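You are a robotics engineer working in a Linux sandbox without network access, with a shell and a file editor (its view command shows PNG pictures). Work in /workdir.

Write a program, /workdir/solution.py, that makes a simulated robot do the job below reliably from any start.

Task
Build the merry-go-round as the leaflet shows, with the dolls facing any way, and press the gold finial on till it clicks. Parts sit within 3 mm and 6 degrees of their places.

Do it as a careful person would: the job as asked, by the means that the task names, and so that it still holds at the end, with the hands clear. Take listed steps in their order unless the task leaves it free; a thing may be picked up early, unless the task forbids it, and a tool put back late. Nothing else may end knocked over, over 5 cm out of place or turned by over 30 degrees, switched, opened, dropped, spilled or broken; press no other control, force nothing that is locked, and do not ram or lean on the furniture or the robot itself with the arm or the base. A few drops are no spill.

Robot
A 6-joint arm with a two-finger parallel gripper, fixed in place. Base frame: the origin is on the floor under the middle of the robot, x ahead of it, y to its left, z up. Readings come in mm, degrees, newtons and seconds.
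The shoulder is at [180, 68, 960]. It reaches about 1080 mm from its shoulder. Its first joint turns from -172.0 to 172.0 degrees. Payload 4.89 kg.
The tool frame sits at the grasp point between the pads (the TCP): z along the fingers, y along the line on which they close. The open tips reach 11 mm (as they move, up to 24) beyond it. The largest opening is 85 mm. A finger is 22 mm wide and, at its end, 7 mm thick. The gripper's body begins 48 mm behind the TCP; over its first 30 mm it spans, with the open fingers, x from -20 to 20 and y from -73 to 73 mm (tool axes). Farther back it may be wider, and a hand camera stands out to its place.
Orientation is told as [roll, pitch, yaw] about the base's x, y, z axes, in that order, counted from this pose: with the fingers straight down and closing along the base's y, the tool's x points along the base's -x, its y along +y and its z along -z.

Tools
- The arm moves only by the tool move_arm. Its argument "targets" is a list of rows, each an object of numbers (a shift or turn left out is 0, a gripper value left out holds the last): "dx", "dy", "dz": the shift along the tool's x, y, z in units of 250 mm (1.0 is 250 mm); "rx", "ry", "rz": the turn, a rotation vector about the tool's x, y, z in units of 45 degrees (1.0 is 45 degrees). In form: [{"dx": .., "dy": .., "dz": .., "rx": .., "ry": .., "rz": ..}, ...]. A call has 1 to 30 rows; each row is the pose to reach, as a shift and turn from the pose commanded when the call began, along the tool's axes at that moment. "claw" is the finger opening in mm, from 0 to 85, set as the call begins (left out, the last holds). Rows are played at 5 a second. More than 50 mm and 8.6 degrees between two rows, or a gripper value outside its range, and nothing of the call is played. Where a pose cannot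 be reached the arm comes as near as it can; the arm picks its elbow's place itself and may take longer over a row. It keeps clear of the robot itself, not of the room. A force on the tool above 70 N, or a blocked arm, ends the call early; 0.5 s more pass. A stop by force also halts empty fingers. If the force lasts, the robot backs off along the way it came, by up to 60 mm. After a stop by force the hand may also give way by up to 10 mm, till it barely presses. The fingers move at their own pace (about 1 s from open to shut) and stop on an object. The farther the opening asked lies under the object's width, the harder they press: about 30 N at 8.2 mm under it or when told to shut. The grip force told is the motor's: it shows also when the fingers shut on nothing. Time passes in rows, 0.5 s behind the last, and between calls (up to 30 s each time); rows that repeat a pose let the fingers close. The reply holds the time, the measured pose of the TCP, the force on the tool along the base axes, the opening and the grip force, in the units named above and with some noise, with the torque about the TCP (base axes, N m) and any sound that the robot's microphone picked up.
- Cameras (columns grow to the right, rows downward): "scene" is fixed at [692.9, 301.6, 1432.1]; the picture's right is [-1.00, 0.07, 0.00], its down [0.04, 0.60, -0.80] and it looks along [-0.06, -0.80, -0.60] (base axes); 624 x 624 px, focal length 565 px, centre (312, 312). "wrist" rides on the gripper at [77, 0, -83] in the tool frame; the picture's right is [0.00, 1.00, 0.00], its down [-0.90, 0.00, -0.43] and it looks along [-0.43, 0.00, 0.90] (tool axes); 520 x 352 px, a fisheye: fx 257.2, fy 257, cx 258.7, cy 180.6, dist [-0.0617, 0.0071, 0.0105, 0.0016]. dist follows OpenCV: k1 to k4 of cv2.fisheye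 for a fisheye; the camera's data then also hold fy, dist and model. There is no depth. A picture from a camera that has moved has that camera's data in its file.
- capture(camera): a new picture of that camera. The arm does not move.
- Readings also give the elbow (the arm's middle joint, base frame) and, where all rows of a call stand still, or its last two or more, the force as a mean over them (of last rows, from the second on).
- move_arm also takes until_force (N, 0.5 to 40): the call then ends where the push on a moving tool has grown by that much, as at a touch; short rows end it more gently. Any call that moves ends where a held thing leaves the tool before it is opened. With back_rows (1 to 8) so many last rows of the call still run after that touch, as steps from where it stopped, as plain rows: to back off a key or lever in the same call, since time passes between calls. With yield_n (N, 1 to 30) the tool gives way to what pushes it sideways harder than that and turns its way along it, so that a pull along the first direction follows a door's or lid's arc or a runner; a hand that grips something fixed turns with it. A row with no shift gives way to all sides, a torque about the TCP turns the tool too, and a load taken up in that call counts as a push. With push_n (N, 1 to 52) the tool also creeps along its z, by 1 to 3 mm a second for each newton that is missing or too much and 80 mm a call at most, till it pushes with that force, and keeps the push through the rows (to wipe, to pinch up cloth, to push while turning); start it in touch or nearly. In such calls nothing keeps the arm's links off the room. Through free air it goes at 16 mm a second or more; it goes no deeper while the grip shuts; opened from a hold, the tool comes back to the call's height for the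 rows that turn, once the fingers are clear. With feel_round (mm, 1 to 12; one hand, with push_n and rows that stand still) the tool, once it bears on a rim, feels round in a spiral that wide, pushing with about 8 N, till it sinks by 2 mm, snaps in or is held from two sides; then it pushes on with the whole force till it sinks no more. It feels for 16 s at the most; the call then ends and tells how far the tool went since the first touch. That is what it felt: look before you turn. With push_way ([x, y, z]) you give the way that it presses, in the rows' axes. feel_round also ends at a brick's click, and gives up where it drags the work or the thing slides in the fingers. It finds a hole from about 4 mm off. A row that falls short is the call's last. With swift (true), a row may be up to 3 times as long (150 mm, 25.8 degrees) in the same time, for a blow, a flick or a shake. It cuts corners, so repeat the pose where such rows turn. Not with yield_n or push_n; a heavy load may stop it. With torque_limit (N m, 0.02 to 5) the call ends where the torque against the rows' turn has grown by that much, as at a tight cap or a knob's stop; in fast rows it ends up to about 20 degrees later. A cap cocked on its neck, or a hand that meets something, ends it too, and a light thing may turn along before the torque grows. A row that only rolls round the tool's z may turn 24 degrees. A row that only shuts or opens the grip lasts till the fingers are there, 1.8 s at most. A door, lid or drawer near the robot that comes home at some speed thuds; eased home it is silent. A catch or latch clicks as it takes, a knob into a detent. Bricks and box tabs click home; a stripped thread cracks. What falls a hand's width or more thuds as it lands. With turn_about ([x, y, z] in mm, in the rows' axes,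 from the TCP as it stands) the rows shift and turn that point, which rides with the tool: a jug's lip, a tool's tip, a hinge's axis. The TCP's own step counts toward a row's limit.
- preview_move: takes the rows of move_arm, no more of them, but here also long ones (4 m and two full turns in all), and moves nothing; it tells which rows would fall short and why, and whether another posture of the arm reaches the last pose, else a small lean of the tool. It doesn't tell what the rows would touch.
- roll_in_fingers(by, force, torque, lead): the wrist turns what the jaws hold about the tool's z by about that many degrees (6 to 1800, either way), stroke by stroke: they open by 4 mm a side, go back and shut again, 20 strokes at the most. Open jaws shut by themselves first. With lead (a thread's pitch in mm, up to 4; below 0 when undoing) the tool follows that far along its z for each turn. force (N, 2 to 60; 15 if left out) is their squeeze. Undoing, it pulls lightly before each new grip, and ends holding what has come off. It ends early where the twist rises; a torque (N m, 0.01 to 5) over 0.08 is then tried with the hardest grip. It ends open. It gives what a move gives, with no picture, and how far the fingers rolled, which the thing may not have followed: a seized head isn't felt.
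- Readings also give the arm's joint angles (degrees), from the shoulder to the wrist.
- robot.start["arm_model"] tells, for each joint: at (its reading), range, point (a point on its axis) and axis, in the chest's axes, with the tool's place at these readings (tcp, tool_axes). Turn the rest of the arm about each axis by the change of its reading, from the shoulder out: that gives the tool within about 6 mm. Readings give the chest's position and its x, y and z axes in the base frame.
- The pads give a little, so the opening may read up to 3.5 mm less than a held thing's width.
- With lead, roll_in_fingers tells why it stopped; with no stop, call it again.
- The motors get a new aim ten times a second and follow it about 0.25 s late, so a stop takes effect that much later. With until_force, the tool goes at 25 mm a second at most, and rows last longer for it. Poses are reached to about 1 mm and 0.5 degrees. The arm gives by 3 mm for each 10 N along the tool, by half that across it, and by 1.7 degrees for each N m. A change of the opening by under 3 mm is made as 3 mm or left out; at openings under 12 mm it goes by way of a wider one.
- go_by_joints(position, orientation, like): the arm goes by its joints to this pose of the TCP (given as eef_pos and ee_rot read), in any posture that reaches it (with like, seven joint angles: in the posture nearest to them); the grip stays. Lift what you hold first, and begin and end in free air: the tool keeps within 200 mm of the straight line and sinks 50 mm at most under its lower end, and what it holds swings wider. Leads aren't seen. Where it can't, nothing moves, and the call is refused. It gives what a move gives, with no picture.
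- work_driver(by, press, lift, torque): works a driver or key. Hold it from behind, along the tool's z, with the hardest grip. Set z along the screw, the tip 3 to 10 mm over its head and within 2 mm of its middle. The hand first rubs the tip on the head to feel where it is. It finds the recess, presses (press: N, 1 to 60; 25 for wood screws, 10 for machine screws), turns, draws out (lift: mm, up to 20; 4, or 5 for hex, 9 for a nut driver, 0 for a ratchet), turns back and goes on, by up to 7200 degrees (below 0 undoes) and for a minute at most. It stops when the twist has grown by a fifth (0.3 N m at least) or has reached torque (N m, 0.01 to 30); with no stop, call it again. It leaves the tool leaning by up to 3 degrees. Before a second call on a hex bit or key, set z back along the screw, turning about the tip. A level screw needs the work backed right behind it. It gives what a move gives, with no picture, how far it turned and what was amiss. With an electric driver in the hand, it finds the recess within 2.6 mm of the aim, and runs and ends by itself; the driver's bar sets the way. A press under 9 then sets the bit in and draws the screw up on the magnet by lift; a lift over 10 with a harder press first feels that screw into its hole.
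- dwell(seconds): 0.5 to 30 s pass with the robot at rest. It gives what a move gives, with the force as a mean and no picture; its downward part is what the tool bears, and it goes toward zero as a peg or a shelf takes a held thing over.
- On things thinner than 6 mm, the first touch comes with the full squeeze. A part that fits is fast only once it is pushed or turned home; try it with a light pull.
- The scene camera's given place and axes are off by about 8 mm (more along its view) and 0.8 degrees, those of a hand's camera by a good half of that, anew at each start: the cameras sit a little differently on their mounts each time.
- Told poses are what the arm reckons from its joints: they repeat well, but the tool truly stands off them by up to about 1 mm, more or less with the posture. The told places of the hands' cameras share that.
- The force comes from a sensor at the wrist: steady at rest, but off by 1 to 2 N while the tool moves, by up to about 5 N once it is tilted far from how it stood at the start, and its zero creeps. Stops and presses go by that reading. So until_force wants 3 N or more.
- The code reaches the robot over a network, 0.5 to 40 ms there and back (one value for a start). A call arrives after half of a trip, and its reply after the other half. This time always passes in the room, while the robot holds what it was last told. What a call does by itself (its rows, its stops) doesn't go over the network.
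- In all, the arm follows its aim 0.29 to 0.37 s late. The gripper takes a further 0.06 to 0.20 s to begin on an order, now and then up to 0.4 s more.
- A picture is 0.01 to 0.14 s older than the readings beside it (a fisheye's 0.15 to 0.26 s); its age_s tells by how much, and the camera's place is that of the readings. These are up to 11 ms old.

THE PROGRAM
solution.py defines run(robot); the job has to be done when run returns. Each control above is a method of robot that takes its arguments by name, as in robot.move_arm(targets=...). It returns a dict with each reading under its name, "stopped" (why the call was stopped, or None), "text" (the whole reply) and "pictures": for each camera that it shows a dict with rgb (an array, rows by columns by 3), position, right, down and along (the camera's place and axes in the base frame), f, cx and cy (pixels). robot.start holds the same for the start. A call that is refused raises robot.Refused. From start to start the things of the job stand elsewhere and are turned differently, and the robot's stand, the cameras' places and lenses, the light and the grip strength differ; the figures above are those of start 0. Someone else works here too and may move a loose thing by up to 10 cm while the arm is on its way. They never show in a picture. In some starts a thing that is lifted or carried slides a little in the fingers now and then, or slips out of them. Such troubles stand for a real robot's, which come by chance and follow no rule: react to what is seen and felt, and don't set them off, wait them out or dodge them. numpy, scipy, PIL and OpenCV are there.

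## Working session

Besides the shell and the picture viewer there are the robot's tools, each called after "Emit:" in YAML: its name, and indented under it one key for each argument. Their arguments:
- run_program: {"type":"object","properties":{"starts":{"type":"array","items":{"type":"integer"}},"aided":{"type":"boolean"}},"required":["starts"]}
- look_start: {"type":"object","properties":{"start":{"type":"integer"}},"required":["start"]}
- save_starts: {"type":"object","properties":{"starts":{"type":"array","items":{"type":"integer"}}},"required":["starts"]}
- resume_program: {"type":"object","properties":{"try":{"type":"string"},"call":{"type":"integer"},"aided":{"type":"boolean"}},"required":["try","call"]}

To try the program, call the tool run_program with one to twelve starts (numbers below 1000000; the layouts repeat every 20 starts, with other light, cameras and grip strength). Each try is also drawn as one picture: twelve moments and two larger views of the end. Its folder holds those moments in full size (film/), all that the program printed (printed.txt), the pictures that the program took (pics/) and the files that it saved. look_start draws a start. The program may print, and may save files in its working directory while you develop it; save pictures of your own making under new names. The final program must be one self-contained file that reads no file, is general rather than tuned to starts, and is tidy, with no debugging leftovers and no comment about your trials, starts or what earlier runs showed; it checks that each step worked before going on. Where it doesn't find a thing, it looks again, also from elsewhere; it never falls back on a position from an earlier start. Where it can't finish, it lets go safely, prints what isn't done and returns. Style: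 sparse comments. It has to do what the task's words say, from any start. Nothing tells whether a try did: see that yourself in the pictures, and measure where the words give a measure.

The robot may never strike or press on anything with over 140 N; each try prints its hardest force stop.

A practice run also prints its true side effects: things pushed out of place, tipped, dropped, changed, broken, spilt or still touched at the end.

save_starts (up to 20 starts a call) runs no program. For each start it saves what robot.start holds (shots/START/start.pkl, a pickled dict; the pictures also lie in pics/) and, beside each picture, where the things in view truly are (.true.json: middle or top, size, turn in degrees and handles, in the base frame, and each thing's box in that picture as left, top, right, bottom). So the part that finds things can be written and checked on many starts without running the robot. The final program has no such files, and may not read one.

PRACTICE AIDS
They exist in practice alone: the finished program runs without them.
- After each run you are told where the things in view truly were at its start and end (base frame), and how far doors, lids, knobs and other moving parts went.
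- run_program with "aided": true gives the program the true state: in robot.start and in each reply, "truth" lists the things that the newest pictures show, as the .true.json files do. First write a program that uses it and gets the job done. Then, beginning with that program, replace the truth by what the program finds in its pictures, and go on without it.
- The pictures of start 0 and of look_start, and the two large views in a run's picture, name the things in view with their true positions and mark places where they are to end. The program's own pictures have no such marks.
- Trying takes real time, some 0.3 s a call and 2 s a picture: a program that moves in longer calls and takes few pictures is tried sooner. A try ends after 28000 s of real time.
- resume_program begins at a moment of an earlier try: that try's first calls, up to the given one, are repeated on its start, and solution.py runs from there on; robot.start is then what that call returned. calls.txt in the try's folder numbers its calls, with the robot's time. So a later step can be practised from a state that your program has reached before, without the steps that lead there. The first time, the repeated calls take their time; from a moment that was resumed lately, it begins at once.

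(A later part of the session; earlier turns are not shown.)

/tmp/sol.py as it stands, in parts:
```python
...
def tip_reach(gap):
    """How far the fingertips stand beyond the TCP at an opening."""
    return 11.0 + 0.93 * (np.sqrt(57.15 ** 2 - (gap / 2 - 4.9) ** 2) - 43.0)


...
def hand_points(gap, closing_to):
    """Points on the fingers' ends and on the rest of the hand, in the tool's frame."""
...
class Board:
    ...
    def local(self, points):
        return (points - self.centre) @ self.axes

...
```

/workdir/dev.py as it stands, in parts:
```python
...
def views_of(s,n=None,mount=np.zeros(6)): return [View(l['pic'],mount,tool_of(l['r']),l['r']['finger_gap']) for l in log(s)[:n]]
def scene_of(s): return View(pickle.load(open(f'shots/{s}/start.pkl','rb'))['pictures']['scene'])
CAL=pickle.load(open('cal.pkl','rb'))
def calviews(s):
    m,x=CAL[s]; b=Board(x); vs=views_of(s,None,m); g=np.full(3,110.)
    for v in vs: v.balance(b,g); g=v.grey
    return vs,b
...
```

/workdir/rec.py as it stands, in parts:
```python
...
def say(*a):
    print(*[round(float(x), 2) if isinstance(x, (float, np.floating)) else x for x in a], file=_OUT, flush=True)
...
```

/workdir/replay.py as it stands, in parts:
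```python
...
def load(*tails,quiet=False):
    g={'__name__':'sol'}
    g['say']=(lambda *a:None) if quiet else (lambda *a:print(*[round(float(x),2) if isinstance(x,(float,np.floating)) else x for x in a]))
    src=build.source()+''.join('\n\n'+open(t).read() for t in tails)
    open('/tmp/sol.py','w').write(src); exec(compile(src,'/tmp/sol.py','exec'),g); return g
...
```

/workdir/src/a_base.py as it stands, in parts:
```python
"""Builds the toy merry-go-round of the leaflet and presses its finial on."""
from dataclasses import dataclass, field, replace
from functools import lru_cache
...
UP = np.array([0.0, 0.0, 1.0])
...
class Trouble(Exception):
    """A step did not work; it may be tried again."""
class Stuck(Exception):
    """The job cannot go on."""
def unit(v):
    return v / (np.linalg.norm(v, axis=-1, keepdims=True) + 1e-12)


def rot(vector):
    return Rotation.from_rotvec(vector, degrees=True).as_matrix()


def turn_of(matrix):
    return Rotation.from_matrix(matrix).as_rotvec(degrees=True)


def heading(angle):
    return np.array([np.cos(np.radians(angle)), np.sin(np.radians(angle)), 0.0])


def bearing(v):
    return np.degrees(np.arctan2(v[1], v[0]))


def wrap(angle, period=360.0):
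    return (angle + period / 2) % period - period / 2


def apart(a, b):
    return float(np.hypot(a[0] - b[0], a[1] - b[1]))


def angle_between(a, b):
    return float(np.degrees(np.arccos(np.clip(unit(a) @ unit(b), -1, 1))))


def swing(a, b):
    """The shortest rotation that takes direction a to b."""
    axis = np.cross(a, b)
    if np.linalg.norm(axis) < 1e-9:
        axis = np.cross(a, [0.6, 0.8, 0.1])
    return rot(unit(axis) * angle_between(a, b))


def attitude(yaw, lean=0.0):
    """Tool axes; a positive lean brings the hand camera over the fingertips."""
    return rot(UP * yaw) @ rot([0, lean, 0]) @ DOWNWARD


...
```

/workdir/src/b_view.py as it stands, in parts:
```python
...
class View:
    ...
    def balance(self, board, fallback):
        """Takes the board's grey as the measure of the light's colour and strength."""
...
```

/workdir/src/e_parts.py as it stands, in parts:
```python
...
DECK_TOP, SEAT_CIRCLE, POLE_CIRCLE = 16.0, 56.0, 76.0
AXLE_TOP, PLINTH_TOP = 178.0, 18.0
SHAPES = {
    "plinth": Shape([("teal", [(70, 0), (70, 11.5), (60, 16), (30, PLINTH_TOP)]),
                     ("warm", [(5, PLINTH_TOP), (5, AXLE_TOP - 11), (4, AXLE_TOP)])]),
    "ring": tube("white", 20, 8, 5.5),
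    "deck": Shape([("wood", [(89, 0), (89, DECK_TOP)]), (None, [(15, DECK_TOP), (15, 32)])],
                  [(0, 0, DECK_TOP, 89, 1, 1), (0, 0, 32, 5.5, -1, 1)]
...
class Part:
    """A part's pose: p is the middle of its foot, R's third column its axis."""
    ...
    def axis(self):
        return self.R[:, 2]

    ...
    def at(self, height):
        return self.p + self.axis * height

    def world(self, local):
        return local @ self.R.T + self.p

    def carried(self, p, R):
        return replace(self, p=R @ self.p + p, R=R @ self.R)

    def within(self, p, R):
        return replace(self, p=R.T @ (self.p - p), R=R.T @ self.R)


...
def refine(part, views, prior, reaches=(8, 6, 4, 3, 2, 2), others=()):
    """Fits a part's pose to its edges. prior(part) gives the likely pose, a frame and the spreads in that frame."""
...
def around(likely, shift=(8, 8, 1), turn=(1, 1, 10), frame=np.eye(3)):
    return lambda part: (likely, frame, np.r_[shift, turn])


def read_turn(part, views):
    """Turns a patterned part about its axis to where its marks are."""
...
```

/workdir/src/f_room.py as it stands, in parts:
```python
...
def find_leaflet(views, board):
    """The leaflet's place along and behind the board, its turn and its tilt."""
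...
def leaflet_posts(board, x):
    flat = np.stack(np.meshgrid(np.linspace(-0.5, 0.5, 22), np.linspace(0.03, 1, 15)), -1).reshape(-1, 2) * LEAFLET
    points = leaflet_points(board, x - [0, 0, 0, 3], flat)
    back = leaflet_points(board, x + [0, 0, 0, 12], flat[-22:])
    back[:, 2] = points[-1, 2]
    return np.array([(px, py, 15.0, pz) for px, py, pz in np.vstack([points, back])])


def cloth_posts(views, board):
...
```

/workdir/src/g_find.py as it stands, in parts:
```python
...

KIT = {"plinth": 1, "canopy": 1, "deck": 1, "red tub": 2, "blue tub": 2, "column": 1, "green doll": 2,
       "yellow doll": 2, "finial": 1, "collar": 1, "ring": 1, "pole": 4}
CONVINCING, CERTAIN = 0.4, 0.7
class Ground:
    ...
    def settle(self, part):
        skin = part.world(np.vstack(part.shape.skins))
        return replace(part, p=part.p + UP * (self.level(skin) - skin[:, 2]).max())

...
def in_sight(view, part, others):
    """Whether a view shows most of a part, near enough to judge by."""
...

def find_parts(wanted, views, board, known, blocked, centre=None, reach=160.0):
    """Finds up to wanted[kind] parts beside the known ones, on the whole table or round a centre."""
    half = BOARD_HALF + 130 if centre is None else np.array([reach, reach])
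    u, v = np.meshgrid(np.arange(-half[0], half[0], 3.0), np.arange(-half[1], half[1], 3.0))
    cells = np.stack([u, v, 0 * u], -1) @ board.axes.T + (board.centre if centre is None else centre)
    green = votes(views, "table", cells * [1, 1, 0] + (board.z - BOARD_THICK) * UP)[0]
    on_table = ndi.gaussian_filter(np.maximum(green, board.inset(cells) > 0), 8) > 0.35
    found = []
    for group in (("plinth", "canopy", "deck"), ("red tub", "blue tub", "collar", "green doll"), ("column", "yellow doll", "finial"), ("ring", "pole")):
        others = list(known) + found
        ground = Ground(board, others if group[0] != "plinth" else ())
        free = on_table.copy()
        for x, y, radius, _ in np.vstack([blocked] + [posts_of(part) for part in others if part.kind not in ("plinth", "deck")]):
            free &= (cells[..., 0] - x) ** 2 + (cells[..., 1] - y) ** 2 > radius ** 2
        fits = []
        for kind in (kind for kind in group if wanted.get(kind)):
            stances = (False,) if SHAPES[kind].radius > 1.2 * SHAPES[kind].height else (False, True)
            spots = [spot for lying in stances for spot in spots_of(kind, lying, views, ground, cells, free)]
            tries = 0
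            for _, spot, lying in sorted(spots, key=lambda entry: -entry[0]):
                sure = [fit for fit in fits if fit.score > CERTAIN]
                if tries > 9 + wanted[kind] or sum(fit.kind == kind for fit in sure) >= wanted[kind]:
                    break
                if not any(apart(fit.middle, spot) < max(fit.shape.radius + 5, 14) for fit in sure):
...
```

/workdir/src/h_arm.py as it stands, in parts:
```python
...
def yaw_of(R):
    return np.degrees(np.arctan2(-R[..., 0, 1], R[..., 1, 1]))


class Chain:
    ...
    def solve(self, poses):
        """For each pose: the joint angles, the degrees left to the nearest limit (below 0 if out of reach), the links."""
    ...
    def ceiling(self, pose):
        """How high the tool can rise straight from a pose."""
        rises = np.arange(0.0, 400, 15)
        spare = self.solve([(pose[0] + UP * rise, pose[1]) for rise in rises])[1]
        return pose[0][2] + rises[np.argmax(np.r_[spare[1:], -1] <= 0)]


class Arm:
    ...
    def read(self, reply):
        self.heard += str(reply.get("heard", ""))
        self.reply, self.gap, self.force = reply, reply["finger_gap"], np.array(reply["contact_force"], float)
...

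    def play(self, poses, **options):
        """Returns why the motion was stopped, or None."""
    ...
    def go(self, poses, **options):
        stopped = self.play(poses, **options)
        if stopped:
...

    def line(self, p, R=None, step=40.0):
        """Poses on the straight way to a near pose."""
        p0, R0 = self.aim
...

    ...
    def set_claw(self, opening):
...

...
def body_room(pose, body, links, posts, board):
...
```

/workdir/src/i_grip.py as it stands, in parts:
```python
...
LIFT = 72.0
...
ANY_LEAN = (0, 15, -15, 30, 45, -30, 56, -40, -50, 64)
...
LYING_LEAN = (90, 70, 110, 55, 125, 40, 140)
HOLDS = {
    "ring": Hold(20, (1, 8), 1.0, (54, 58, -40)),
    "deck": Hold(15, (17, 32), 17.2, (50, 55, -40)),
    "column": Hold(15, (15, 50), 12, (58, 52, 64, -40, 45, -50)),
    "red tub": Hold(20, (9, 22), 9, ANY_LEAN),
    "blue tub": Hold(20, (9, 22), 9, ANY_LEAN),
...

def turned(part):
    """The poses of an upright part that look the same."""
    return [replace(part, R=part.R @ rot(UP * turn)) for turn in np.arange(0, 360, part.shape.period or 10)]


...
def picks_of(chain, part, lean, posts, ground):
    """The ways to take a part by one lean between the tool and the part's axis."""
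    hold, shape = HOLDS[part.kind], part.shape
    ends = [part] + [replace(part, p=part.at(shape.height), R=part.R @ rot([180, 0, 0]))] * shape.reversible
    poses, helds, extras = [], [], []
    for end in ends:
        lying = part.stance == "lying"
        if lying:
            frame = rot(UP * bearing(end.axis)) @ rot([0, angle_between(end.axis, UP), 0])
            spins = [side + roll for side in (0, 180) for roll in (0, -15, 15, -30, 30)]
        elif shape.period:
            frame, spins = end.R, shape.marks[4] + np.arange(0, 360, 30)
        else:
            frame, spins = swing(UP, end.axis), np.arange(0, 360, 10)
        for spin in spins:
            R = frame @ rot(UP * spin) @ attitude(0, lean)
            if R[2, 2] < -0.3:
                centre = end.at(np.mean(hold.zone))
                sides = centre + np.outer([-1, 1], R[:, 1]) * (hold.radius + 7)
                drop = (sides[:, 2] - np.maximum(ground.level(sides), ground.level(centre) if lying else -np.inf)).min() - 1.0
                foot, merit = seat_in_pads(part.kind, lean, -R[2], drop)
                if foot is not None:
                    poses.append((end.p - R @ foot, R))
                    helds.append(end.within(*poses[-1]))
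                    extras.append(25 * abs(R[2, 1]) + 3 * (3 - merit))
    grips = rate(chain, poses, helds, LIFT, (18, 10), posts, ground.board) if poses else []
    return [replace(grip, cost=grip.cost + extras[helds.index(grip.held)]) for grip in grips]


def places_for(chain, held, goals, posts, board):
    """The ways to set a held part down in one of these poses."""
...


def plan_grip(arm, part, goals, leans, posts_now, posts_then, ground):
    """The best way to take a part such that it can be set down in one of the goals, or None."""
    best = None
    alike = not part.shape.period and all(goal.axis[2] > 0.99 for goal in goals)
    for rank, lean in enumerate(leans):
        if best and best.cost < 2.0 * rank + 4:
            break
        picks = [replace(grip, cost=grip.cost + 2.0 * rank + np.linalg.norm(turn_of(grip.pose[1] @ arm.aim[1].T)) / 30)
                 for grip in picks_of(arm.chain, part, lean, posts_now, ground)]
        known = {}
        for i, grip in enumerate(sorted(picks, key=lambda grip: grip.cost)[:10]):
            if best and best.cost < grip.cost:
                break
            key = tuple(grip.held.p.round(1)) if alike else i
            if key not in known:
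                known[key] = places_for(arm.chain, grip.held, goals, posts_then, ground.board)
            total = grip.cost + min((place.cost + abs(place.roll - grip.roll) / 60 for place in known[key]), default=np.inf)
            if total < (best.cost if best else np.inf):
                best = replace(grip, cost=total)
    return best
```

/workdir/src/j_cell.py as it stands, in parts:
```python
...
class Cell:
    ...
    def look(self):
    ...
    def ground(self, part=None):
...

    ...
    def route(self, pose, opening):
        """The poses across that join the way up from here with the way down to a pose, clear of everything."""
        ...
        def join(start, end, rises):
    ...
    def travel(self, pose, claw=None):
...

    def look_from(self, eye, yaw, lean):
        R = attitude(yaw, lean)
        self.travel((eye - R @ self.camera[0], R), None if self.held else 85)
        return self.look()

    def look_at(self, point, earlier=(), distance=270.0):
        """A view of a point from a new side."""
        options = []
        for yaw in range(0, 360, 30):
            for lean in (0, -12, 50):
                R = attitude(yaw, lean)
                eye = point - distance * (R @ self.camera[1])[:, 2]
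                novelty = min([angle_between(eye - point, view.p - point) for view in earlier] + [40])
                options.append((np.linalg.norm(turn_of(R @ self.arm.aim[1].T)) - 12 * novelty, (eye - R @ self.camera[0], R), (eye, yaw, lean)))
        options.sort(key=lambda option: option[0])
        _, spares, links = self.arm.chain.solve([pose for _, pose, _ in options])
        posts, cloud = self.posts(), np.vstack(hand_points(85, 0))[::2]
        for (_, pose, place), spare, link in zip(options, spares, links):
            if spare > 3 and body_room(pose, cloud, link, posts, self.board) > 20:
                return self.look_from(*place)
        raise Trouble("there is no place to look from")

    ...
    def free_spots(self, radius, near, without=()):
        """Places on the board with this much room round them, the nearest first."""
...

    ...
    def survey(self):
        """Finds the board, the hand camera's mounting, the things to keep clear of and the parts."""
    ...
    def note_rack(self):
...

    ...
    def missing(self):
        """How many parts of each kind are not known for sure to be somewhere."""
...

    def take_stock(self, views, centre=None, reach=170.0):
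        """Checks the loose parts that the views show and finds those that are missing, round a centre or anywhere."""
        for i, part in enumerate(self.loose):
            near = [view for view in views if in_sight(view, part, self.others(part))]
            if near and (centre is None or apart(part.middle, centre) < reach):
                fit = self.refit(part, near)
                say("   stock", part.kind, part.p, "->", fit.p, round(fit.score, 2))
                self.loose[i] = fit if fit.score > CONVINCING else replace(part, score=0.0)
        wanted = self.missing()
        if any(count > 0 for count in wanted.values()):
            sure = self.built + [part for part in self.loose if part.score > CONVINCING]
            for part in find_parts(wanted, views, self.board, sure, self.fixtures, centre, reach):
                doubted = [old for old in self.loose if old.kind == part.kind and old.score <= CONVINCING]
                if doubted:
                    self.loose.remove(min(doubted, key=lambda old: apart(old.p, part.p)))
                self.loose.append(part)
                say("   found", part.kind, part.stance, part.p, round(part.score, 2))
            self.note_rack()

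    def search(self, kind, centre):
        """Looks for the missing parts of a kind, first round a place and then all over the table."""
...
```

```bash
cd /workdir && python3 - <<'E'
def sub(f,a,b):
    s=open(f).read(); assert a in s,(f,a); open(f,'w').write(s.replace(a,b))
sub('src/i_grip.py','''                    helds.append(end.within(*poses[-1]))
''','''                    held = replace(end.within(*poses[-1]), sunk=0.0)
                    helds.append(held if shape.period and not lying else squared(held))
''')
sub('src/i_grip.py','''def turned(part):
    """The poses of an upright part that look the same."""
    return [replace(part, R=part.R @ rot(UP * turn)) for turn in np.arange(0, 360, part.shape.period or 10)]
''','''def squared(held):
    """A held part, spun about its axis till its y lies along the pads' line."""
    x = unit(np.cross([0, 1, 0], held.axis))
    return replace(held, R=np.array([x, np.cross(held.axis, x), held.axis]).T)


def turned(part, step):
    turns = [rot(UP * turn) for turn in np.arange(0, 360, step)]
    return [replace(part, p=part.middle + R @ (part.p - part.middle), R=R @ part.R) for R in turns]
''')
sub('src/i_grip.py','''    alike = not part.shape.period and all(goal.axis[2] > 0.99 for goal in goals)
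''','')
sub('src/i_grip.py','''        for i, grip in enumerate(sorted(picks, key=lambda grip: grip.cost)[:10]):''','''        for grip in sorted(picks, key=lambda grip: grip.cost)[:10]:''')
sub('src/i_grip.py','''key = tuple(grip.held.p.round(1)) if alike else i''','''key = (*grip.held.p.round(1), *grip.held.R[:, 0].round(2))''')
sub('src/j_cell.py','''        _, spares, links = self.arm.chain.solve([pose for _, pose, _ in options])
        posts, cloud = self.posts(), np.vstack(hand_points(85, 0))[::2]
        for (_, pose, place), spare, link in zip(options, spares, links):
            if spare > 3 and body_room(pose, cloud, link, posts, self.board) > 20:
                return self.look_from(*place)
''','''        for _, pose, place in options:
            if self.room_at(pose) > 20:
                return self.look_from(*place)
''')
sub('src/j_cell.py','''    def look_from(self''','''    def room_at(self, pose):
        """The room round the wide open hand; none where it can't get."""
        _, spare, links = self.arm.chain.solve([pose])
        return body_room(pose, np.vstack(hand_points(85, 0))[::2], links[0], self.posts(), self.board) if spare[0] > 0 else 0.0

    def look_from(self''')
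sub('src/j_cell.py','''    def take_stock(self, views, centre=None, reach=170.0):''','''    def take_stock(self, views, centre=None, reach=170.0, wanted=None):''')
sub('src/j_cell.py','''if in_sight(view, part, self.others(part))]''','''if part is wanted or in_sight(view, part, self.others(part))]''')
sub('src/j_cell.py','''                self.loose[i] = fit if fit.score > CONVINCING else replace(part, score=0.0)
        wanted = self.missing()
        if any(count > 0 for count in wanted.values()):''','''                if fit.score > CONVINCING:
                    self.loose[i] = fit
                elif fit.score < 0.25 or part is wanted:
                    self.loose[i] = replace(part, score=0.0)
        if any(count > 0 for count in self.missing().values()):''')
sub('src/j_cell.py','find_parts(wanted, views','find_parts(self.missing(), views')
sub('src/g_find.py','if wanted.get(kind))','if wanted[kind] > 0)')
E
cat > src/k_hands.py <<'E'


# ---------------------------------------------------------------- taking and setting down

class Handler(Cell):
    """Takes loose parts, keeps track of them in the fingers and sets them down."""

    def planner(self, goals, leans):
        def plan(part):
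            return plan_grip(self.arm, part, goals, leans, self.posts(), self.posts([part], goals[:1]), self.ground(part))
        return plan

    def resting_poses(self, part):
        """Lists of poses in which a part could wait on a free piece of the board, the better list first."""
        shape = part.shape
        size = max(shape.radius, shape.height / 2)
        spots = self.free_spots(size + (15 if size > 60 else 50), self.board.world([0.5 * self.board.local(part.p)[0], -80, 0]), [part])
        spot = next(spot for spot in spots if apart(spot, self.built[0].p) > 130 + size)
        upright = Part(part.kind, spot, np.eye(3), 1.0)
        lying = Part(part.kind, spot + [-shape.height / 2, 0, shape.radius], rot([0, 90, 0]), 1.0, "lying")
        flipped = replace(lying, R=lying.R @ rot(UP * 180))
        lists = [turned(upright, 15)] + [turned(lying, 30) + turned(flipped, 30)] * (shape.radius < 1.2 * shape.height)
        return lists[::-1] if part.kind in ("pole", "finial") else lists

    def way_to_shift(self, part):
        """A planner and its grip that bring a part to a better place, or None."""
        for goals in self.resting_poses(part):
            plan = self.planner(goals, LYING_LEAN if part.stance == "lying" else ANY_LEAN + (72, -60))
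            grip = plan(part)
            if grip:
                return plan, grip
        return None

    def holding(self):
        return abs(self.arm.gap + 0.8 - 2 * HOLDS[self.held.kind].radius) < 3.2

    def grasp(self, part, plan, grip):
        """Looks at a part from close by and lifts it; tells whether it did."""
        arm = self.arm
        hover = (grip.pose[0] + UP * LIFT, grip.pose[1])
        self.travel(hover, claw=85 if self.room_at(hover) > 6 else grip.opening)
        view = self.look()
        self.take_stock([view], part.middle, wanted=part)
        near = [seen for seen in self.loose if seen.kind == part.kind and seen.score > CONVINCING and apart(seen.middle, part.middle) < 15]
        if not near:
            if self.missing()[part.kind] > 0:
                self.search(part.kind, part.middle)
            return False
        part = near[0]
        if part.stance == "upright":
            part.R = swing(part.axis, UP * np.sign(part.axis[2])) @ part.R
        grip = plan(part)
        if not grip or np.linalg.norm(turn_of(grip.pose[1] @ hover[1].T)) > 32:
            return False
        say("pick", part.kind, part.stance, part.p, "s", part.score, "cost", grip.cost, hb(grip.held))
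        as_seen = Part(part.kind, *view.tool).within(*arm.pose)
        self.travel((grip.pose[0] + UP * LIFT, grip.pose[1]), claw=grip.opening)
        pose = (grip.pose[0] - (arm.pose[0] - arm.aim[0]), grip.pose[1])
        stopped = arm.play(arm.line(*pose, step=5) + [pose], until_force=8)
        if not stopped:
            arm.set_claw(2 * HOLDS[part.kind].radius - 9)
            tool = as_seen.carried(*arm.pose)
            held = grip.held.carried(*grip.pose).within(tool.p, tool.R)
            self.held = replace(held, p=held.p * [1, 0, 1], R=swing(held.axis, held.axis * [1, 0, 1]) @ held.R)
        if stopped or not self.holding():
            self.held = None
            arm.set_claw(grip.opening)
            arm.shift(UP * LIFT, step=15)
            raise Trouble("the hand met something on its way down" if stopped else "the fingers did not close on it")
        self.loose.remove(part)
        arm.go(arm.line(arm.aim[0] + UP * 24, step=8) + [(arm.aim[0] + UP * rise, arm.aim[1]) for rise in (40, 56, LIFT, LIFT)])
        self.sight_held(self.look())
        return True

    def sight_held(self, view):
        """Measures the part in the fingers; tells whether it has slid."""
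        if not self.holding():
            raise Trouble("it is no longer in the fingers")
        likely = self.held.carried(*view.tool)
        across = view.tool[1][:, 1]
        frame = np.array([np.cross(across, likely.axis), across, likely.axis]).T
        firm = refine(likely, [view], around(likely, (0.8, 0.15, 0.6), (0.3, 0.8, 5), frame), (4, 3, 2, 2))
        slid = refine(likely, [view], around(likely, (6, 0.15, 6), (0.3, 8, 8), frame), (14, 10, 6, 4, 3, 2, 2))
        say("held", hb(self.held), "| firm", hb(firm.within(*view.tool)), "| slid", hb(slid.within(*view.tool)), "| true", true_held(self, view))
        fit = slid if slid.score > firm.score + 0.12 else firm
        self.held = (read_turn(fit, [view]) if fit.kind == "column" else fit).within(*view.tool)
        return fit is slid

    def place_for(self, goals):
        """The handiest tool pose that brings the held part into one of the goals, or None."""
        held = self.held if self.held.shape.period and goals[0].stance != "lying" else squared(self.held)
        roll = self.arm.chain.solve([self.arm.aim])[0][0, 5]
        places = places_for(self.arm.chain, held, goals, self.posts(extra=goals[:1]), self.board)
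        return min(places, key=lambda place: place.cost + abs(place.roll - roll) / 60).pose if places else None

    def release(self, rise):
        arm = self.arm
        arm.set_claw(2 * HOLDS[self.held.kind].radius + 7)
        self.held = None
        arm.go(arm.line(arm.aim[0] + UP * min(rise, arm.chain.ceiling(arm.aim) - arm.aim[0][2]), step=15))

    def set_down(self):
        """Sets the held part down on a free piece of the board."""
        arm = self.arm
        for above in (0.0, 4.0, 10.0, 20.0):
            for goals in self.resting_poses(self.held.carried(*arm.pose)):
                place = self.place_for([replace(goal, p=goal.p + UP * above) for goal in goals])
                if place:
                    self.travel((place[0] + UP * 40, place[1]))
                    if not arm.shift(-UP * 30, step=5, until_force=6):
                        arm.shift(-UP * 16, step=1.5, until_force=4)
                    if not self.holding():
                        raise Trouble("it is no longer in the fingers")
                    part = replace(self.held.carried(*arm.pose), score=1.0, stance=goals[0].stance)
                    self.loose.append(self.ground().settle(part))
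                    return self.release(LIFT)
        raise Stuck(f"there is no place to set the {self.held.kind} down")
E
cat > src/l_job.py <<'E'


# ---------------------------------------------------------------- the job

@dataclass(frozen=True)
class Seat:
    """A part's place: its foot's height when home and where it meets the axle or hole; the hand may stop short by drop."""
    kind: str
    foot: float
    entry: float = AXLE_TOP
    drop: float = 0.0
    radius: float = 0.0
    angle: float = 0.0


RIDERS = (("red tub", "yellow doll", 0), ("red tub", "yellow doll", 180), ("blue tub", "green doll", 90), ("blue tub", "green doll", 270))
SEATS = ([Seat("ring", 18), Seat("deck", 26), Seat("column", 58)]
         + [Seat(tub, 36, 42, 0, SEAT_CIRCLE, angle) for tub, _, angle in RIDERS]
         + [Seat(doll, 41, 58, 5.5, SEAT_CIRCLE, angle) for _, doll, angle in RIDERS]
         + [Seat("pole", 30, 42, 0, POLE_CIRCLE, angle) for angle in (135, 45, 225, 315)]
         + [Seat("canopy", 107), Seat("collar", 157), Seat("finial", 167, drop=7)])
PECKS = [0 * UP] * 2 + [0.8 * heading(angle) for angle in (0, 180, 60, 240, 120, 300)]


class Job(Handler):
    """Builds the toy seat by seat."""

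    def __init__(self, robot):
        super().__init__(robot)
        self.done, self.centre, self.turn = [], None, 0.0

    def home(self, seat, above=0.0):
        return Part(seat.kind, self.centre + seat.radius * heading(self.turn + seat.angle) + UP * (seat.foot + above), rot(UP * self.turn), 1.0,
                    sunk=seat.entry - seat.foot if seat.radius and not above else 0.0)

    def goals(self, seat):
        return turned(self.home(seat, seat.drop + 0.01), SHAPES[seat.kind].period or 10)

    def rebuild(self):
        self.built = [Part("plinth", self.centre, np.eye(3), 1.0)] + [self.home(seat) for seat in self.done]

    def sight_toy(self, views, shifts=(0 * UP,), reaches=(8, 5, 3, 2, 2)):
        """Measures where the toy stands and how its deck is turned; tells whether the views show it."""
        body = [part for part in self.built if part.shape.radius > 30][-1]
        fits = []
        for shift in shifts:
            guess = replace(body, p=body.p + shift)
            others = [replace(part, p=part.p + shift) for part in self.built] + ([self.held.carried(*views[0].tool)] if self.held else [])
            fits.append(refine(guess, views, around(guess, (8, 8, 0.5), (0.15, 0.15, 6)), reaches, others))
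        fit = max(fits, key=lambda fit: fit.score)
        say("toy", fit.kind, fit.p, "turn", bearing(fit.R[:, 0]), "s", fit.score, "moved", apart(fit.p, body.p), "| true", true_of(self, "deck"))
        if fit.score < CONVINCING:
            return False
        self.centre = np.r_[fit.p[:2], self.board.z]
        if fit.kind == "deck":
            self.turn = bearing(fit.R[:, 0])
        self.rebuild()
        return True

    def find_toy(self):
        """Looks at the toy from several sides, also where it has been pushed; gives the views."""
        views = []
        for _ in range(3):
            views.append(self.look_at(self.centre + UP * 50, views, 290))
        if not self.sight_toy(views):
            grid = [np.array([x, y, 0.0]) for x in range(-100, 101, 20) for y in range(-100, 101, 20)]
            self.sight_toy(views[:1], grid, (14, 8, 4))
            if any(seat.kind == "deck" for seat in self.done) and not any(seat.kind == "canopy" for seat in self.done):
                self.turn = bearing(read_turn(self.built[2], views).R[:, 0])
                self.rebuild()
            if not self.sight_toy(views):
                raise Trouble("the toy is not to be seen")
        return views

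    def sits(self, seat, views):
        """Whether the views show a part at home."""
        home = self.home(seat)
        fit = refine(home, views, around(home, (3, 3, 2), (3, 3, 8)), (6, 4, 3, 2), self.built)
        say("sits", seat.kind, seat.angle, "s", fit.score, "off", fit.middle - home.middle, "tilt", angle_between(fit.axis, UP),
            "turn", bearing(read_turn(fit, views).R[:, 0]) - self.turn if fit.shape.period else "")
        return fit.score > 0.25 and np.linalg.norm(fit.middle - home.middle) < 3 and angle_between(fit.axis, UP) < 5

    def choose(self, seat):
        """The part to take next with its planner and grip, and whether that grip serves for the seat."""
        if self.missing()[seat.kind] >= KIT[seat.kind] - sum(done.kind == seat.kind for done in self.done):
            doubted = [part.middle for part in self.loose if part.kind == seat.kind]
            self.search(seat.kind, doubted[0] if doubted else None)
        parts = [part for part in self.loose if part.kind == seat.kind and part.score > CONVINCING]
        if not parts:
            raise Trouble("it is not to be found")
        parts.sort(key=lambda part: apart(part.p, self.arm.chain.points[0]))
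        plan, options = self.planner(self.goals(seat), HOLDS[seat.kind].leans), []
        for part in parts:
            grip = plan(part)
            options += [(part, plan, grip, True)] if grip else []
            if grip and grip.cost < 25:
                break
        if options:
            return min(options, key=lambda option: option[2].cost)
        beside = [part for part in self.loose if part not in parts and apart(part.middle, parts[0].middle) < part.shape.radius + 100]
        for part in parts + sorted(beside, key=lambda part: apart(part.middle, parts[0].middle) - part.shape.radius):
            way = self.way_to_shift(part)
            if way:
                return (part, *way, False)
        raise Trouble("the hand cannot get at it")

    def take(self, seat):
        for _ in range(8):
            part, plan, grip, serves = self.choose(seat)
            if self.grasp(part, plan, grip):
                if serves and self.place_for(self.goals(seat)):
                    return
                self.set_down()
        raise Trouble("it could not be taken")

    def line_up(self, held, foot, turn, rises):
        """Brings the held part upright over a point, correcting for the joints' friction while it sinks through the rises."""
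        arm, period = self.arm, held.shape.period
        for i, rise in enumerate(rises):
            now = held.carried(*arm.pose)
            error = foot + UP * rise - now.p
            twist = turn_of(swing(now.axis, UP)) + UP * (wrap(turn - bearing(now.R[:, 0]), period) if period else 0)
            if i > 1 and np.linalg.norm(error[:2]) < 0.2 and np.linalg.norm(twist) < 0.4:
                break
            gain = 0.8 if i else 1.0
            R = rot(gain * twist)
            pose = (now.p + error * [gain, gain, 1] + R @ (arm.aim[0] - now.p), R @ arm.aim[1])
            arm.go(arm.line(*pose, step=6) + [pose])

    def sink(self, held, seat):
        """Lowers the held part till it touches; gives its foot's height over the board."""
        arm = self.arm
        end = seat.foot + seat.drop if seat.radius and seat.drop else seat.foot - 5
        stages = ((max(seat.entry - 22, end), dict(step=1.3, until_force=4)),
                  (seat.foot + 10, dict(step=5, until_force=10, yield_n=2.5)), (end, dict(step=1.5, until_force=5)))
        for level, options in stages:
            way = held.carried(*arm.pose).p[2] - self.board.z - level
            if way > 1.5 and arm.shift(-UP * way, **options):
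                break
        if not self.holding():
            raise Trouble("it is no longer in the fingers")
        return held.carried(*arm.pose).p[2] - self.board.z

    def insert(self, seat):
        """Carries the held part to its seat and lowers it home; gives its pose in the tool."""
        arm = self.arm
        for _ in range(3):
            place = self.place_for(self.goals(seat))
            if not place:
                raise Trouble("it sits askew in the fingers")
            self.travel((place[0] + UP * (seat.entry + 15 - seat.foot - seat.drop), place[1]))
            view, centre, before = self.look(), self.centre, self.held
            self.sight_held(view)
            if seat.kind not in ("deck", "canopy") and not self.sight_toy([view]) and seat.radius:
                raise Trouble("the deck is not where it was")
            if apart(centre, self.centre) < 3 and angle_between(before.axis, self.held.axis) < 3 and np.linalg.norm(before.p - self.held.p) < 4:
                break
        held = self.held.carried(*view.tool).within(*arm.pose)
        spot, height, misses = self.home(seat).p * [1, 1, 0], seat.entry, 0
        while misses <= len(PECKS):
            self.line_up(held, spot + PECKS[misses % len(PECKS)] + UP * (self.board.z + height), self.turn, (8, 6.5, 5.2, 4, 3))
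            say("  lined", held.carried(*arm.pose).p - spot - UP * self.board.z, turn_of(swing(held.carried(*arm.pose).axis, UP)))
            reached = self.sink(held, seat)
            say("  sunk", held.carried(*arm.pose).p - spot - UP * self.board.z, "misses", misses)
            if reached > seat.foot + seat.drop + 1.8 and misses == len(PECKS):
                arm.play([arm.aim] * 3, push_n=6, feel_round=4, push_way=(arm.aim[1].T @ -UP).tolist())
                reached = self.sink(held, seat)
            if reached < seat.foot - 4.2:
                raise Trouble("it met nothing where its seat should be")
            if reached <= seat.foot + seat.drop + 1.8:
                return held
            if reached < height - 5:
                spot, misses = held.carried(*arm.pose).p * [1, 1, 0], 0
            height, misses = min(reached + 1, seat.entry), misses + 1
        raise Trouble("it does not go home")

    def square_deck(self):
        """Turns the deck back along the board by the part that has just gone into it."""
        arm, error = self.arm, wrap(self.board.yaw - self.turn, 90)
        if abs(error) > 1.2:
            p, R = arm.aim
            turns = [rot(UP * error * share) for share in np.linspace(0, 1, 3 + int(abs(error)))[1:]]
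            arm.play([(self.centre + turn @ (p - self.centre), turn @ R) for turn in turns], until_force=8)
            self.turn += wrap(yaw_of(arm.pose[1]) - yaw_of(R))

    def clicked(self):
        return "snap" in self.arm.heard or "click" in self.arm.heard

    def press_in_grip(self, held, seat):
        arm = self.arm
        arm.heard = ""
        for _ in range(6):
            if self.clicked() or held.carried(*arm.pose).p[2] < self.board.z + seat.foot - 3:
                break
            arm.shift(-UP * 3, step=1.0, until_force=25)

    def press_from_above(self, seat):
        """Presses on the finial's point with the end of one shut finger."""
        arm, R = self.arm, attitude(yaw_of(self.arm.aim[1]))
        top = self.home(seat).at(SHAPES[seat.kind].height)
        self.travel((top + R[:, 1] * 3.5 + UP * (tip_reach(0) + 25), R), claw=0)
        arm.set_claw(0)
        arm.shift(-UP * 30, step=1.0, until_force=34)
        height = arm.pose[0][2] - tip_reach(0)
        arm.shift(UP * 50, step=15)
        if not self.clicked() and abs(height - top[2]) > 3:
            raise Trouble("it did not click")

    def fill(self, seat):
        arm = self.arm
        say("=====", seat, self.robot.n)
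        self.take(seat)
        held = self.insert(seat)
        if seat.radius and not seat.drop:
            self.square_deck()
        if seat.kind == "finial":
            self.press_in_grip(held, seat)
        self.done.append(seat)
        self.rebuild()
        self.release(max(AXLE_TOP + 20 - seat.foot, 60))
        if self.room_at(arm.aim) > 6:
            arm.set_claw(85)
        views = [self.look()]
        if not (self.sight_toy(views) and self.sits(seat, views)):
            self.inspect([seat])
        if seat.kind == "finial" and seat in self.done and not self.clicked():
            self.press_from_above(seat)

    def inspect(self, seats):
        """Looks at these seats from several sides; a part that is not at home is searched for and counts as loose again."""
        views = self.find_toy()
        empty = [seat for seat in seats if not self.sits(seat, views)]
        for seat in empty:
            self.done.remove(seat)
        self.rebuild()
        self.take_stock(views, self.centre, 220)
        for seat in empty:
            if self.missing()[seat.kind] > 0:
                self.search(seat.kind, self.centre)
            if self.missing()[seat.kind] > 0:
                print(f"The {seat.kind} was felt to go home, but is not clearly seen there.")
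                self.done.append(seat)
                self.rebuild()

    def in_view(self):
        """The filled seats that a look at the toy can show."""
        kinds = [seat.kind for seat in self.done]
        if "canopy" in kinds:
            return self.done[kinds.index("canopy"):]
        return [seat for seat in self.done if seat.kind != "ring" or "deck" not in kinds]

    def recover(self, seat):
        """Frees the hand after a setback and finds out how things stand."""
        arm, spot, lost = self.arm, self.arm.pose[0], None
        if self.held and self.holding():
            way = self.board.z + AXLE_TOP + 15 - self.held.carried(*arm.pose).p[2]
            if apart(spot, self.centre) < 120 and way > 0:
                arm.shift(UP * (min(way, 45) if seat.radius else way), step=5, until_force=12, yield_n=2.5)
            self.set_down()
        elif self.held:
            lost, self.held = self.held.kind, None
        if lost == seat.kind and apart(spot, self.home(seat).p) < 50 and self.sits(seat, self.find_toy()):
            self.done.append(seat)
            self.rebuild()
        elif lost:
            self.search(lost, spot)
        if apart(spot, self.centre) < 200:
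            self.inspect(self.in_view())

    def begin(self):
        self.survey()
        if self.missing()["plinth"]:
            self.search("plinth", None)
        plinths = [part for part in self.loose if part.kind == "plinth"]
        if not plinths:
            raise Stuck("the plinth is not to be found")
        self.loose.remove(plinths[0])
        self.centre, self.turn = np.r_[plinths[0].p[:2], self.board.z], self.board.yaw
        self.rebuild()
        say("plinth", self.centre, "missing", {k: n for k, n in self.missing().items() if n})

    def build(self):
        self.begin()
        setbacks, upset, inspected = Counter(), False, False
        while seat := next((seat for seat in SEATS if seat not in self.done), None):
            try:
                if upset:
                    self.recover(seat)
                    upset = inspected = False
                elif seat.kind == "canopy" and not inspected:
                    self.inspect(self.in_view())
                    inspected = True
                else:
                    setbacks[seat] += 1
                    inspected = False
                    self.fill(seat)
            except Trouble as trouble:
                print(f"{seat.kind}: {trouble}")
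                say("TROUBLE", seat.kind, trouble)
                setbacks[seat] += upset
                upset = True
            if setbacks[seat] > 6:
                raise Stuck(f"the {seat.kind} could not be fitted")

    def stand_clear(self):
        """Sets down what the hand holds and draws back from the table."""
        arm = self.arm
        if self.held and self.holding():
            self.set_down()
        self.held = None
        self.travel((self.board.world([0, -170, 300]), attitude(yaw_of(arm.aim[1]))))


def run(robot):
    job = Job(robot)
    try:
        job.build()
    except (Stuck, Trouble) as problem:
        print(f"Stopped: {problem}.")
    try:
        if job.board:
            job.stand_clear()
    except (Stuck, Trouble) as problem:
        print(f"The hand could not draw back: {problem}.")
    left = [seat.kind for seat in SEATS if seat not in job.done]
    print(f"Not done: {', '.join(left)}." if left else "The merry-go-round is built.")
E
sed -i 's/^from dataclasses import/from collections import Counter\nfrom dataclasses import/' src/a_base.py
cat > dbg.py <<'E'
def hb(h):
    return f"foot{h.p.round(1)} lean{np.degrees(np.arctan2(h.axis[0], -h.axis[2])):.1f} s{h.score:.2f}"
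_NAMES = {'bearing ring':'ring','round deck':'deck','striped centre column':'column','yellow peg doll':'yellow doll','green peg doll':'green doll','canopy pole':'pole','striped canopy':'canopy','gold finial':'finial','blue collar':'collar','merry-go-round plinth':'plinth'}
def true_of(cell, kind):
    return [(o['centre'], o['yaw'], o.get('tilt')) for o in getattr(cell.robot, 'truth', None) or [] if _NAMES.get(o['name'], o['name']) == kind]
def true_held(cell, view):
    mid = cell.held.carried(*view.tool).middle
    t = sorted(true_of(cell, cell.held.kind), key=lambda o: np.linalg.norm(o[0] - mid))
    return (str((view.tool[1].T @ (t[0][0] - mid)).round(1)), t[0][2]) if t else None
E
python3 build.py dbg.py rec.py && cat > t_plan.py <<'E'
import sys
from dev import *
import replay
exec(open('dbg.py').read()); say=lambda *a:None
class Rb:
    Refused=Exception
for s in map(int,sys.argv[1:]):
    vs,b=calviews(s); r=Rb(); r.start=pickle.load(open(f'shots/{s}/start.pkl','rb')); j=Job(r); j.board=b
    sc=scene_of(s); sc.balance(b,vs[0].grey)
    j.fixtures=np.vstack([leaflet_posts(b,find_leaflet(vs+[sc],b)),cloth_posts(vs,b)])
    j.loose=find_parts(KIT,vs,b,[],j.fixtures); j.note_rack()
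    pl=[p for p in j.loose if p.kind=='plinth'][0]; j.loose.remove(pl); j.centre=np.r_[pl.p[:2],b.z]; j.turn=b.yaw; j.rebuild()
    print('start',s,{k:n for k,n in j.missing().items() if n})
    for seat in SEATS:
        for _ in range(3):
            t=time.time()
            try: part,plan,grip,serves=j.choose(seat)
            except Trouble as e: print('  ',seat.kind,'FAIL',e); break
            if grip.cost>22 or not serves or time.time()-t>6: print('  ',seat.kind,part.kind,part.stance,round(apart(part.p,[180,68])),serves,round(grip.cost),hb(grip.held),'roll',round(np.degrees(np.arcsin(grip.pose[1][2,1]))),round(time.time()-t,1),'s')
            j.loose.remove(part); j.held=grip.held; j.arm.aim=j.arm.pose=(grip.pose[0]+UP*LIFT,grip.pose[1])
            if serves:
                place=j.place_for(j.goals(seat)); h=(place[0]+UP*(seat.entry+15-seat.foot-seat.drop),place[1])
                try: j.route(h,2*HOLDS[part.kind].radius)
                except Trouble: print('   no route',seat.kind)
                j.arm.aim=j.arm.pose=(place[0]+UP*max(198-seat.foot,60),place[1]); j.held=None; break
            for goals in j.resting_poses(part):
                place=j.place_for(goals)
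                if place: j.loose.append(replace(j.held.carried(*place),score=1.,stance=goals[0].stance)); break
            j.held=None
        j.done.append(seat); j.rebuild()
E
(timeout 550 ./py t_plan.py 14 0 1 > /tmp/a.txt 2>&1 &  timeout 550 ./py t_plan.py 4 12 16 > /tmp/b.txt 2>&1; wait); cat /tmp/a.txt /tmp/b.txt | cut -c1-150
```

```text
start 14 {}
   ring ring upright 937 True 23 foot[-12.1   0.   22.4] lean54.0 s0.77 roll 0 1.0 s
   column finial lying 825 False 33 foot[-11.5   0.   15.1] lean90.0 s0.79 roll -15 1.5 s
   column FAIL the hand cannot get at it
   red tub red tub upright 885 True 24 foot[-9.   0.  32.2] lean15.0 s0.87 roll 0 1.8 s
   red tub pole upright 892 False 50 foot[27.  -0.  55.5] lean-30.0 s0.64 roll 0 5.0 s
   red tub red tub leaning 963 True 64 foot[-20.4   0.   23.6] lean64.0 s0.66 roll 0 0.8 s
   yellow doll yellow doll upright 623 True 33 foot[-22.6  -0.   29.9] lean58.0 s0.82 roll 0 3.2 s
   yellow doll yellow doll upright 861 True 42 foot[-2.   0.  36.9] lean0.0 s0.70 roll 0 1.2 s
   green doll green doll upright 592 True 36 foot[-2.  -0.  36.9] lean-0.0 s0.76 roll 0 3.5 s
   green doll green doll upright 697 True 31 foot[-22.6  -0.   29.9] lean58.0 s0.75 roll 0 1.5 s
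   pole pole upright 709 True 42 foot[-14.9   0.   59.5] lean15.0 s1.00 roll 0 5.7 s
   pole pole upright 767 True 35 foot[-43.4  -0.   38.7] lean58.0 s0.75 roll 0 4.1 s
   pole pole upright 810 True 35 foot[-43.4  -0.   38.7] lean58.0 s0.70 roll -1 2.6 s
   pole pole upright 851 True 35 foot[-43.4   0.   38.7] lean58.0 s0.75 roll 0 1.2 s
start 0 {}
   ring ring upright 976 True 27 foot[-12.1   0.   22.4] lean54.0 s0.70 roll 0 0.7 s
   column column upright 820 True 37 foot[-25.6   0.   24.3] lean52.0 s0.75 roll 0 1.3 s
   yellow doll yellow doll upright 720 True 34 foot[-22.6  -0.   29.9] lean58.0 s0.70 roll 0 6.2 s
   yellow doll yellow doll upright 694 True 34 foot[-22.6  -0.   29.9] lean58.0 s0.65 roll 1 3.2 s
   green doll green doll upright 633 True 39 foot[-2.  -0.  36.9] lean-0.0 s0.60 roll 0 6.0 s
   green doll green doll upright 872 True 34 foot[16.5 -0.  35.8] lean-30.0 s0.61 roll -1 2.3 s
   pole pole upright 767 True 40 foot[27.  -0.  55.5] lean-30.0 s0.76 roll 0 5.1 s
   pole pole upright 811 True 37 foot[-43.4   0.   38.7] lean58.0 s0.69 roll 0 3.7 s
   pole pole upright 852 True 35 foot[-43.4   0.   38.7] lean58.0 s0.65 roll -1 2.5 s
   pole pole upright 893 True 35 foot[-43.4   0.   38.7] lean58.0 s0.69 roll 0 1.2 s
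   finial finial lying 766 True 22 foot[-12.9   0.   19.1] lean72.0 s0.66 roll 0 0.3 s
start 1 {}
   ring ring upright 858 True 28 foot[-12.6   0.   22.4] lean54.0 s0.75 roll 0 0.8 s
   deck deck upright 646 True 23 foot[-24.8  -0.   34.1] lean50.0 s0.68 roll 0 0.4 s
   column column upright 665 True 36 foot[-27.6   0.   19.5] lean58.0 s0.82 roll 0 0.9 s
   red tub red tub leaning 461 True 22 foot[-2.  -0.  31.3] lean-0.0 s0.84 roll 0 1.6 s
   yellow doll yellow doll upright 574 True 30 foot[-22.6  -0.   29.9] lean58.0 s0.76 roll 0 4.6 s
   yellow doll yellow doll upright 666 True 31 foot[-22.6   0.   29.9] lean58.0 s0.80 roll 0 2.4 s
   green doll green doll upright 764 True 35 foot[-9.9  0.  37.7] lean15.0 s0.66 roll -1 4.9 s
   green doll green doll upright 536 True 31 foot[-22.6  -0.   29.9] lean58.0 s0.67 roll 0 2.1 s
   pole pole upright 636 True 32 foot[-43.4  -0.   38.7] lean58.0 s0.73 roll 0 7.9 s
   pole pole upright 678 True 34 foot[-43.4   0.   38.7] lean58.0 s0.70 roll 0 5.9 s
   pole pole upright 763 True 34 foot[-43.4  -0.   38.7] lean58.0 s0.65 roll 0 3.3 s
   pole pole upright 720 True 34 foot[-43.4   0.   38.7] lean58.0 s0.75 roll 0 1.7 s
start 4 {}
   ring ring upright 948 True 30 foot[11.9 -0.  23.2] lean-40.0 s0.83 roll 0 1.1 s
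   deck deck upright 691 True 24 foot[-24.8   0.   34.1] lean50.0 s0.56 roll 0 0.4 s
   column column lying 939 True 29 foot[-30.1   0.   37.8] lean52.0 s0.90 roll 0 0.3 s
   red tub red tub leaning 494 True 24 foot[-2.   0.  31.3] lean-0.0 s0.88 roll 2 1.4 s
   yellow doll yellow doll upright 722 True 33 foot[-9.9 -0.  37.7] lean15.0 s0.83 roll 0 3.1 s
   yellow doll yellow doll upright 817 True 41 foot[-2.   0.  36.9] lean0.0 s0.73 roll 0 1.3 s
   green doll green doll upright 756 True 33 foot[-9.9  0.  37.7] lean15.0 s0.74 roll 0 4.1 s
   green doll green doll upright 623 True 32 foot[-22.6   0.   29.9] lean58.0 s0.75 roll 0 1.9 s
   pole pole upright 684 True 34 foot[-43.4   0.   38.7] lean58.0 s0.83 roll 0 6.2 s
   pole pole upright 727 True 35 foot[-43.4  -0.   38.7] lean58.0 s0.74 roll 0 4.7 s
   pole pole upright 770 True 34 foot[-43.4  -0.   38.7] lean58.0 s0.69 roll 0 2.8 s
   pole pole upright 812 True 34 foot[-43.4   0.   38.7] lean58.0 s0.67 roll 0 1.3 s
   finial finial lying 779 True 26 foot[-12.9  -0.   18.1] lean72.0 s0.81 roll 0 0.2 s
start 12 {}
   ring ring upright 700 True 32 foot[12.4  0.  23.7] lean-40.0 s0.80 roll 0 1.0 s
   deck deck upright 603 True 23 foot[-24.8  -0.   34.1] lean50.0 s0.78 roll 0 0.4 s
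   column column lying 775 True 35 foot[-23.7   0.   25.1] lean64.0 s0.86 roll 0 0.3 s
   red tub red tub leaning 497 True 22 foot[-2.  -0.  31.3] lean-0.0 s0.89 roll -1 1.4 s
   yellow doll yellow doll upright 623 True 30 foot[-22.6   0.   29.9] lean58.0 s0.60 roll 0 3.7 s
   yellow doll yellow doll upright 499 True 33 foot[-22.6   0.   29.9] lean58.0 s0.70 roll 0 3.3 s
   green doll green doll upright 528 True 33 foot[-22.6   0.   29.9] lean58.0 s0.70 roll 0 8.3 s
   green doll green doll upright 711 True 31 foot[-22.6   0.   29.9] lean58.0 s0.68 roll 1 3.3 s
   pole pole upright 591 True 34 foot[-43.4   0.   38.7] lean58.0 s0.80 roll 0 12.4 s
   pole pole upright 632 True 34 foot[-43.4   0.   38.7] lean58.0 s0.76 roll 0 7.3 s
   pole pole upright 675 True 34 foot[-43.4  -0.   38.7] lean58.0 s0.82 roll 0 3.3 s
   pole pole upright 717 True 34 foot[-43.4   0.   38.7] lean58.0 s0.83 roll 0 1.6 s
start 16 {}
   ring ring upright 793 True 25 foot[-12.6  -0.   22.9] lean54.0 s0.78 roll 0 0.9 s
   column column lying 790 True 30 foot[-29.6  -0.   37.8] lean52.0 s0.85 roll 0 0.3 s
   yellow doll yellow doll upright 551 True 32 foot[-22.6  -0.   29.9] lean58.0 s0.84 roll -1 3.8 s
   yellow doll yellow doll upright 419 True 34 foot[-22.6  -0.   29.9] lean58.0 s0.82 roll 0 2.8 s
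   green doll green doll upright 473 True 31 foot[-22.6  -0.   29.9] lean58.0 s0.71 roll -1 6.8 s
   green doll green doll upright 632 True 30 foot[-22.6   0.   29.9] lean58.0 s0.66 roll -1 2.8 s
   pole pole upright 566 True 31 foot[-43.4  -0.   38.7] lean58.0 s0.87 roll 0 11.5 s
   pole pole upright 606 True 33 foot[-43.4   0.   38.7] lean58.0 s0.79 roll 0 7.5 s
   pole pole upright 687 True 34 foot[-43.4   0.   38.7] lean58.0 s0.80 roll 0 3.4 s
   pole pole upright 646 True 33 foot[-43.4  -0.   38.7] lean58.0 s0.85 roll 0 1.8 s
```

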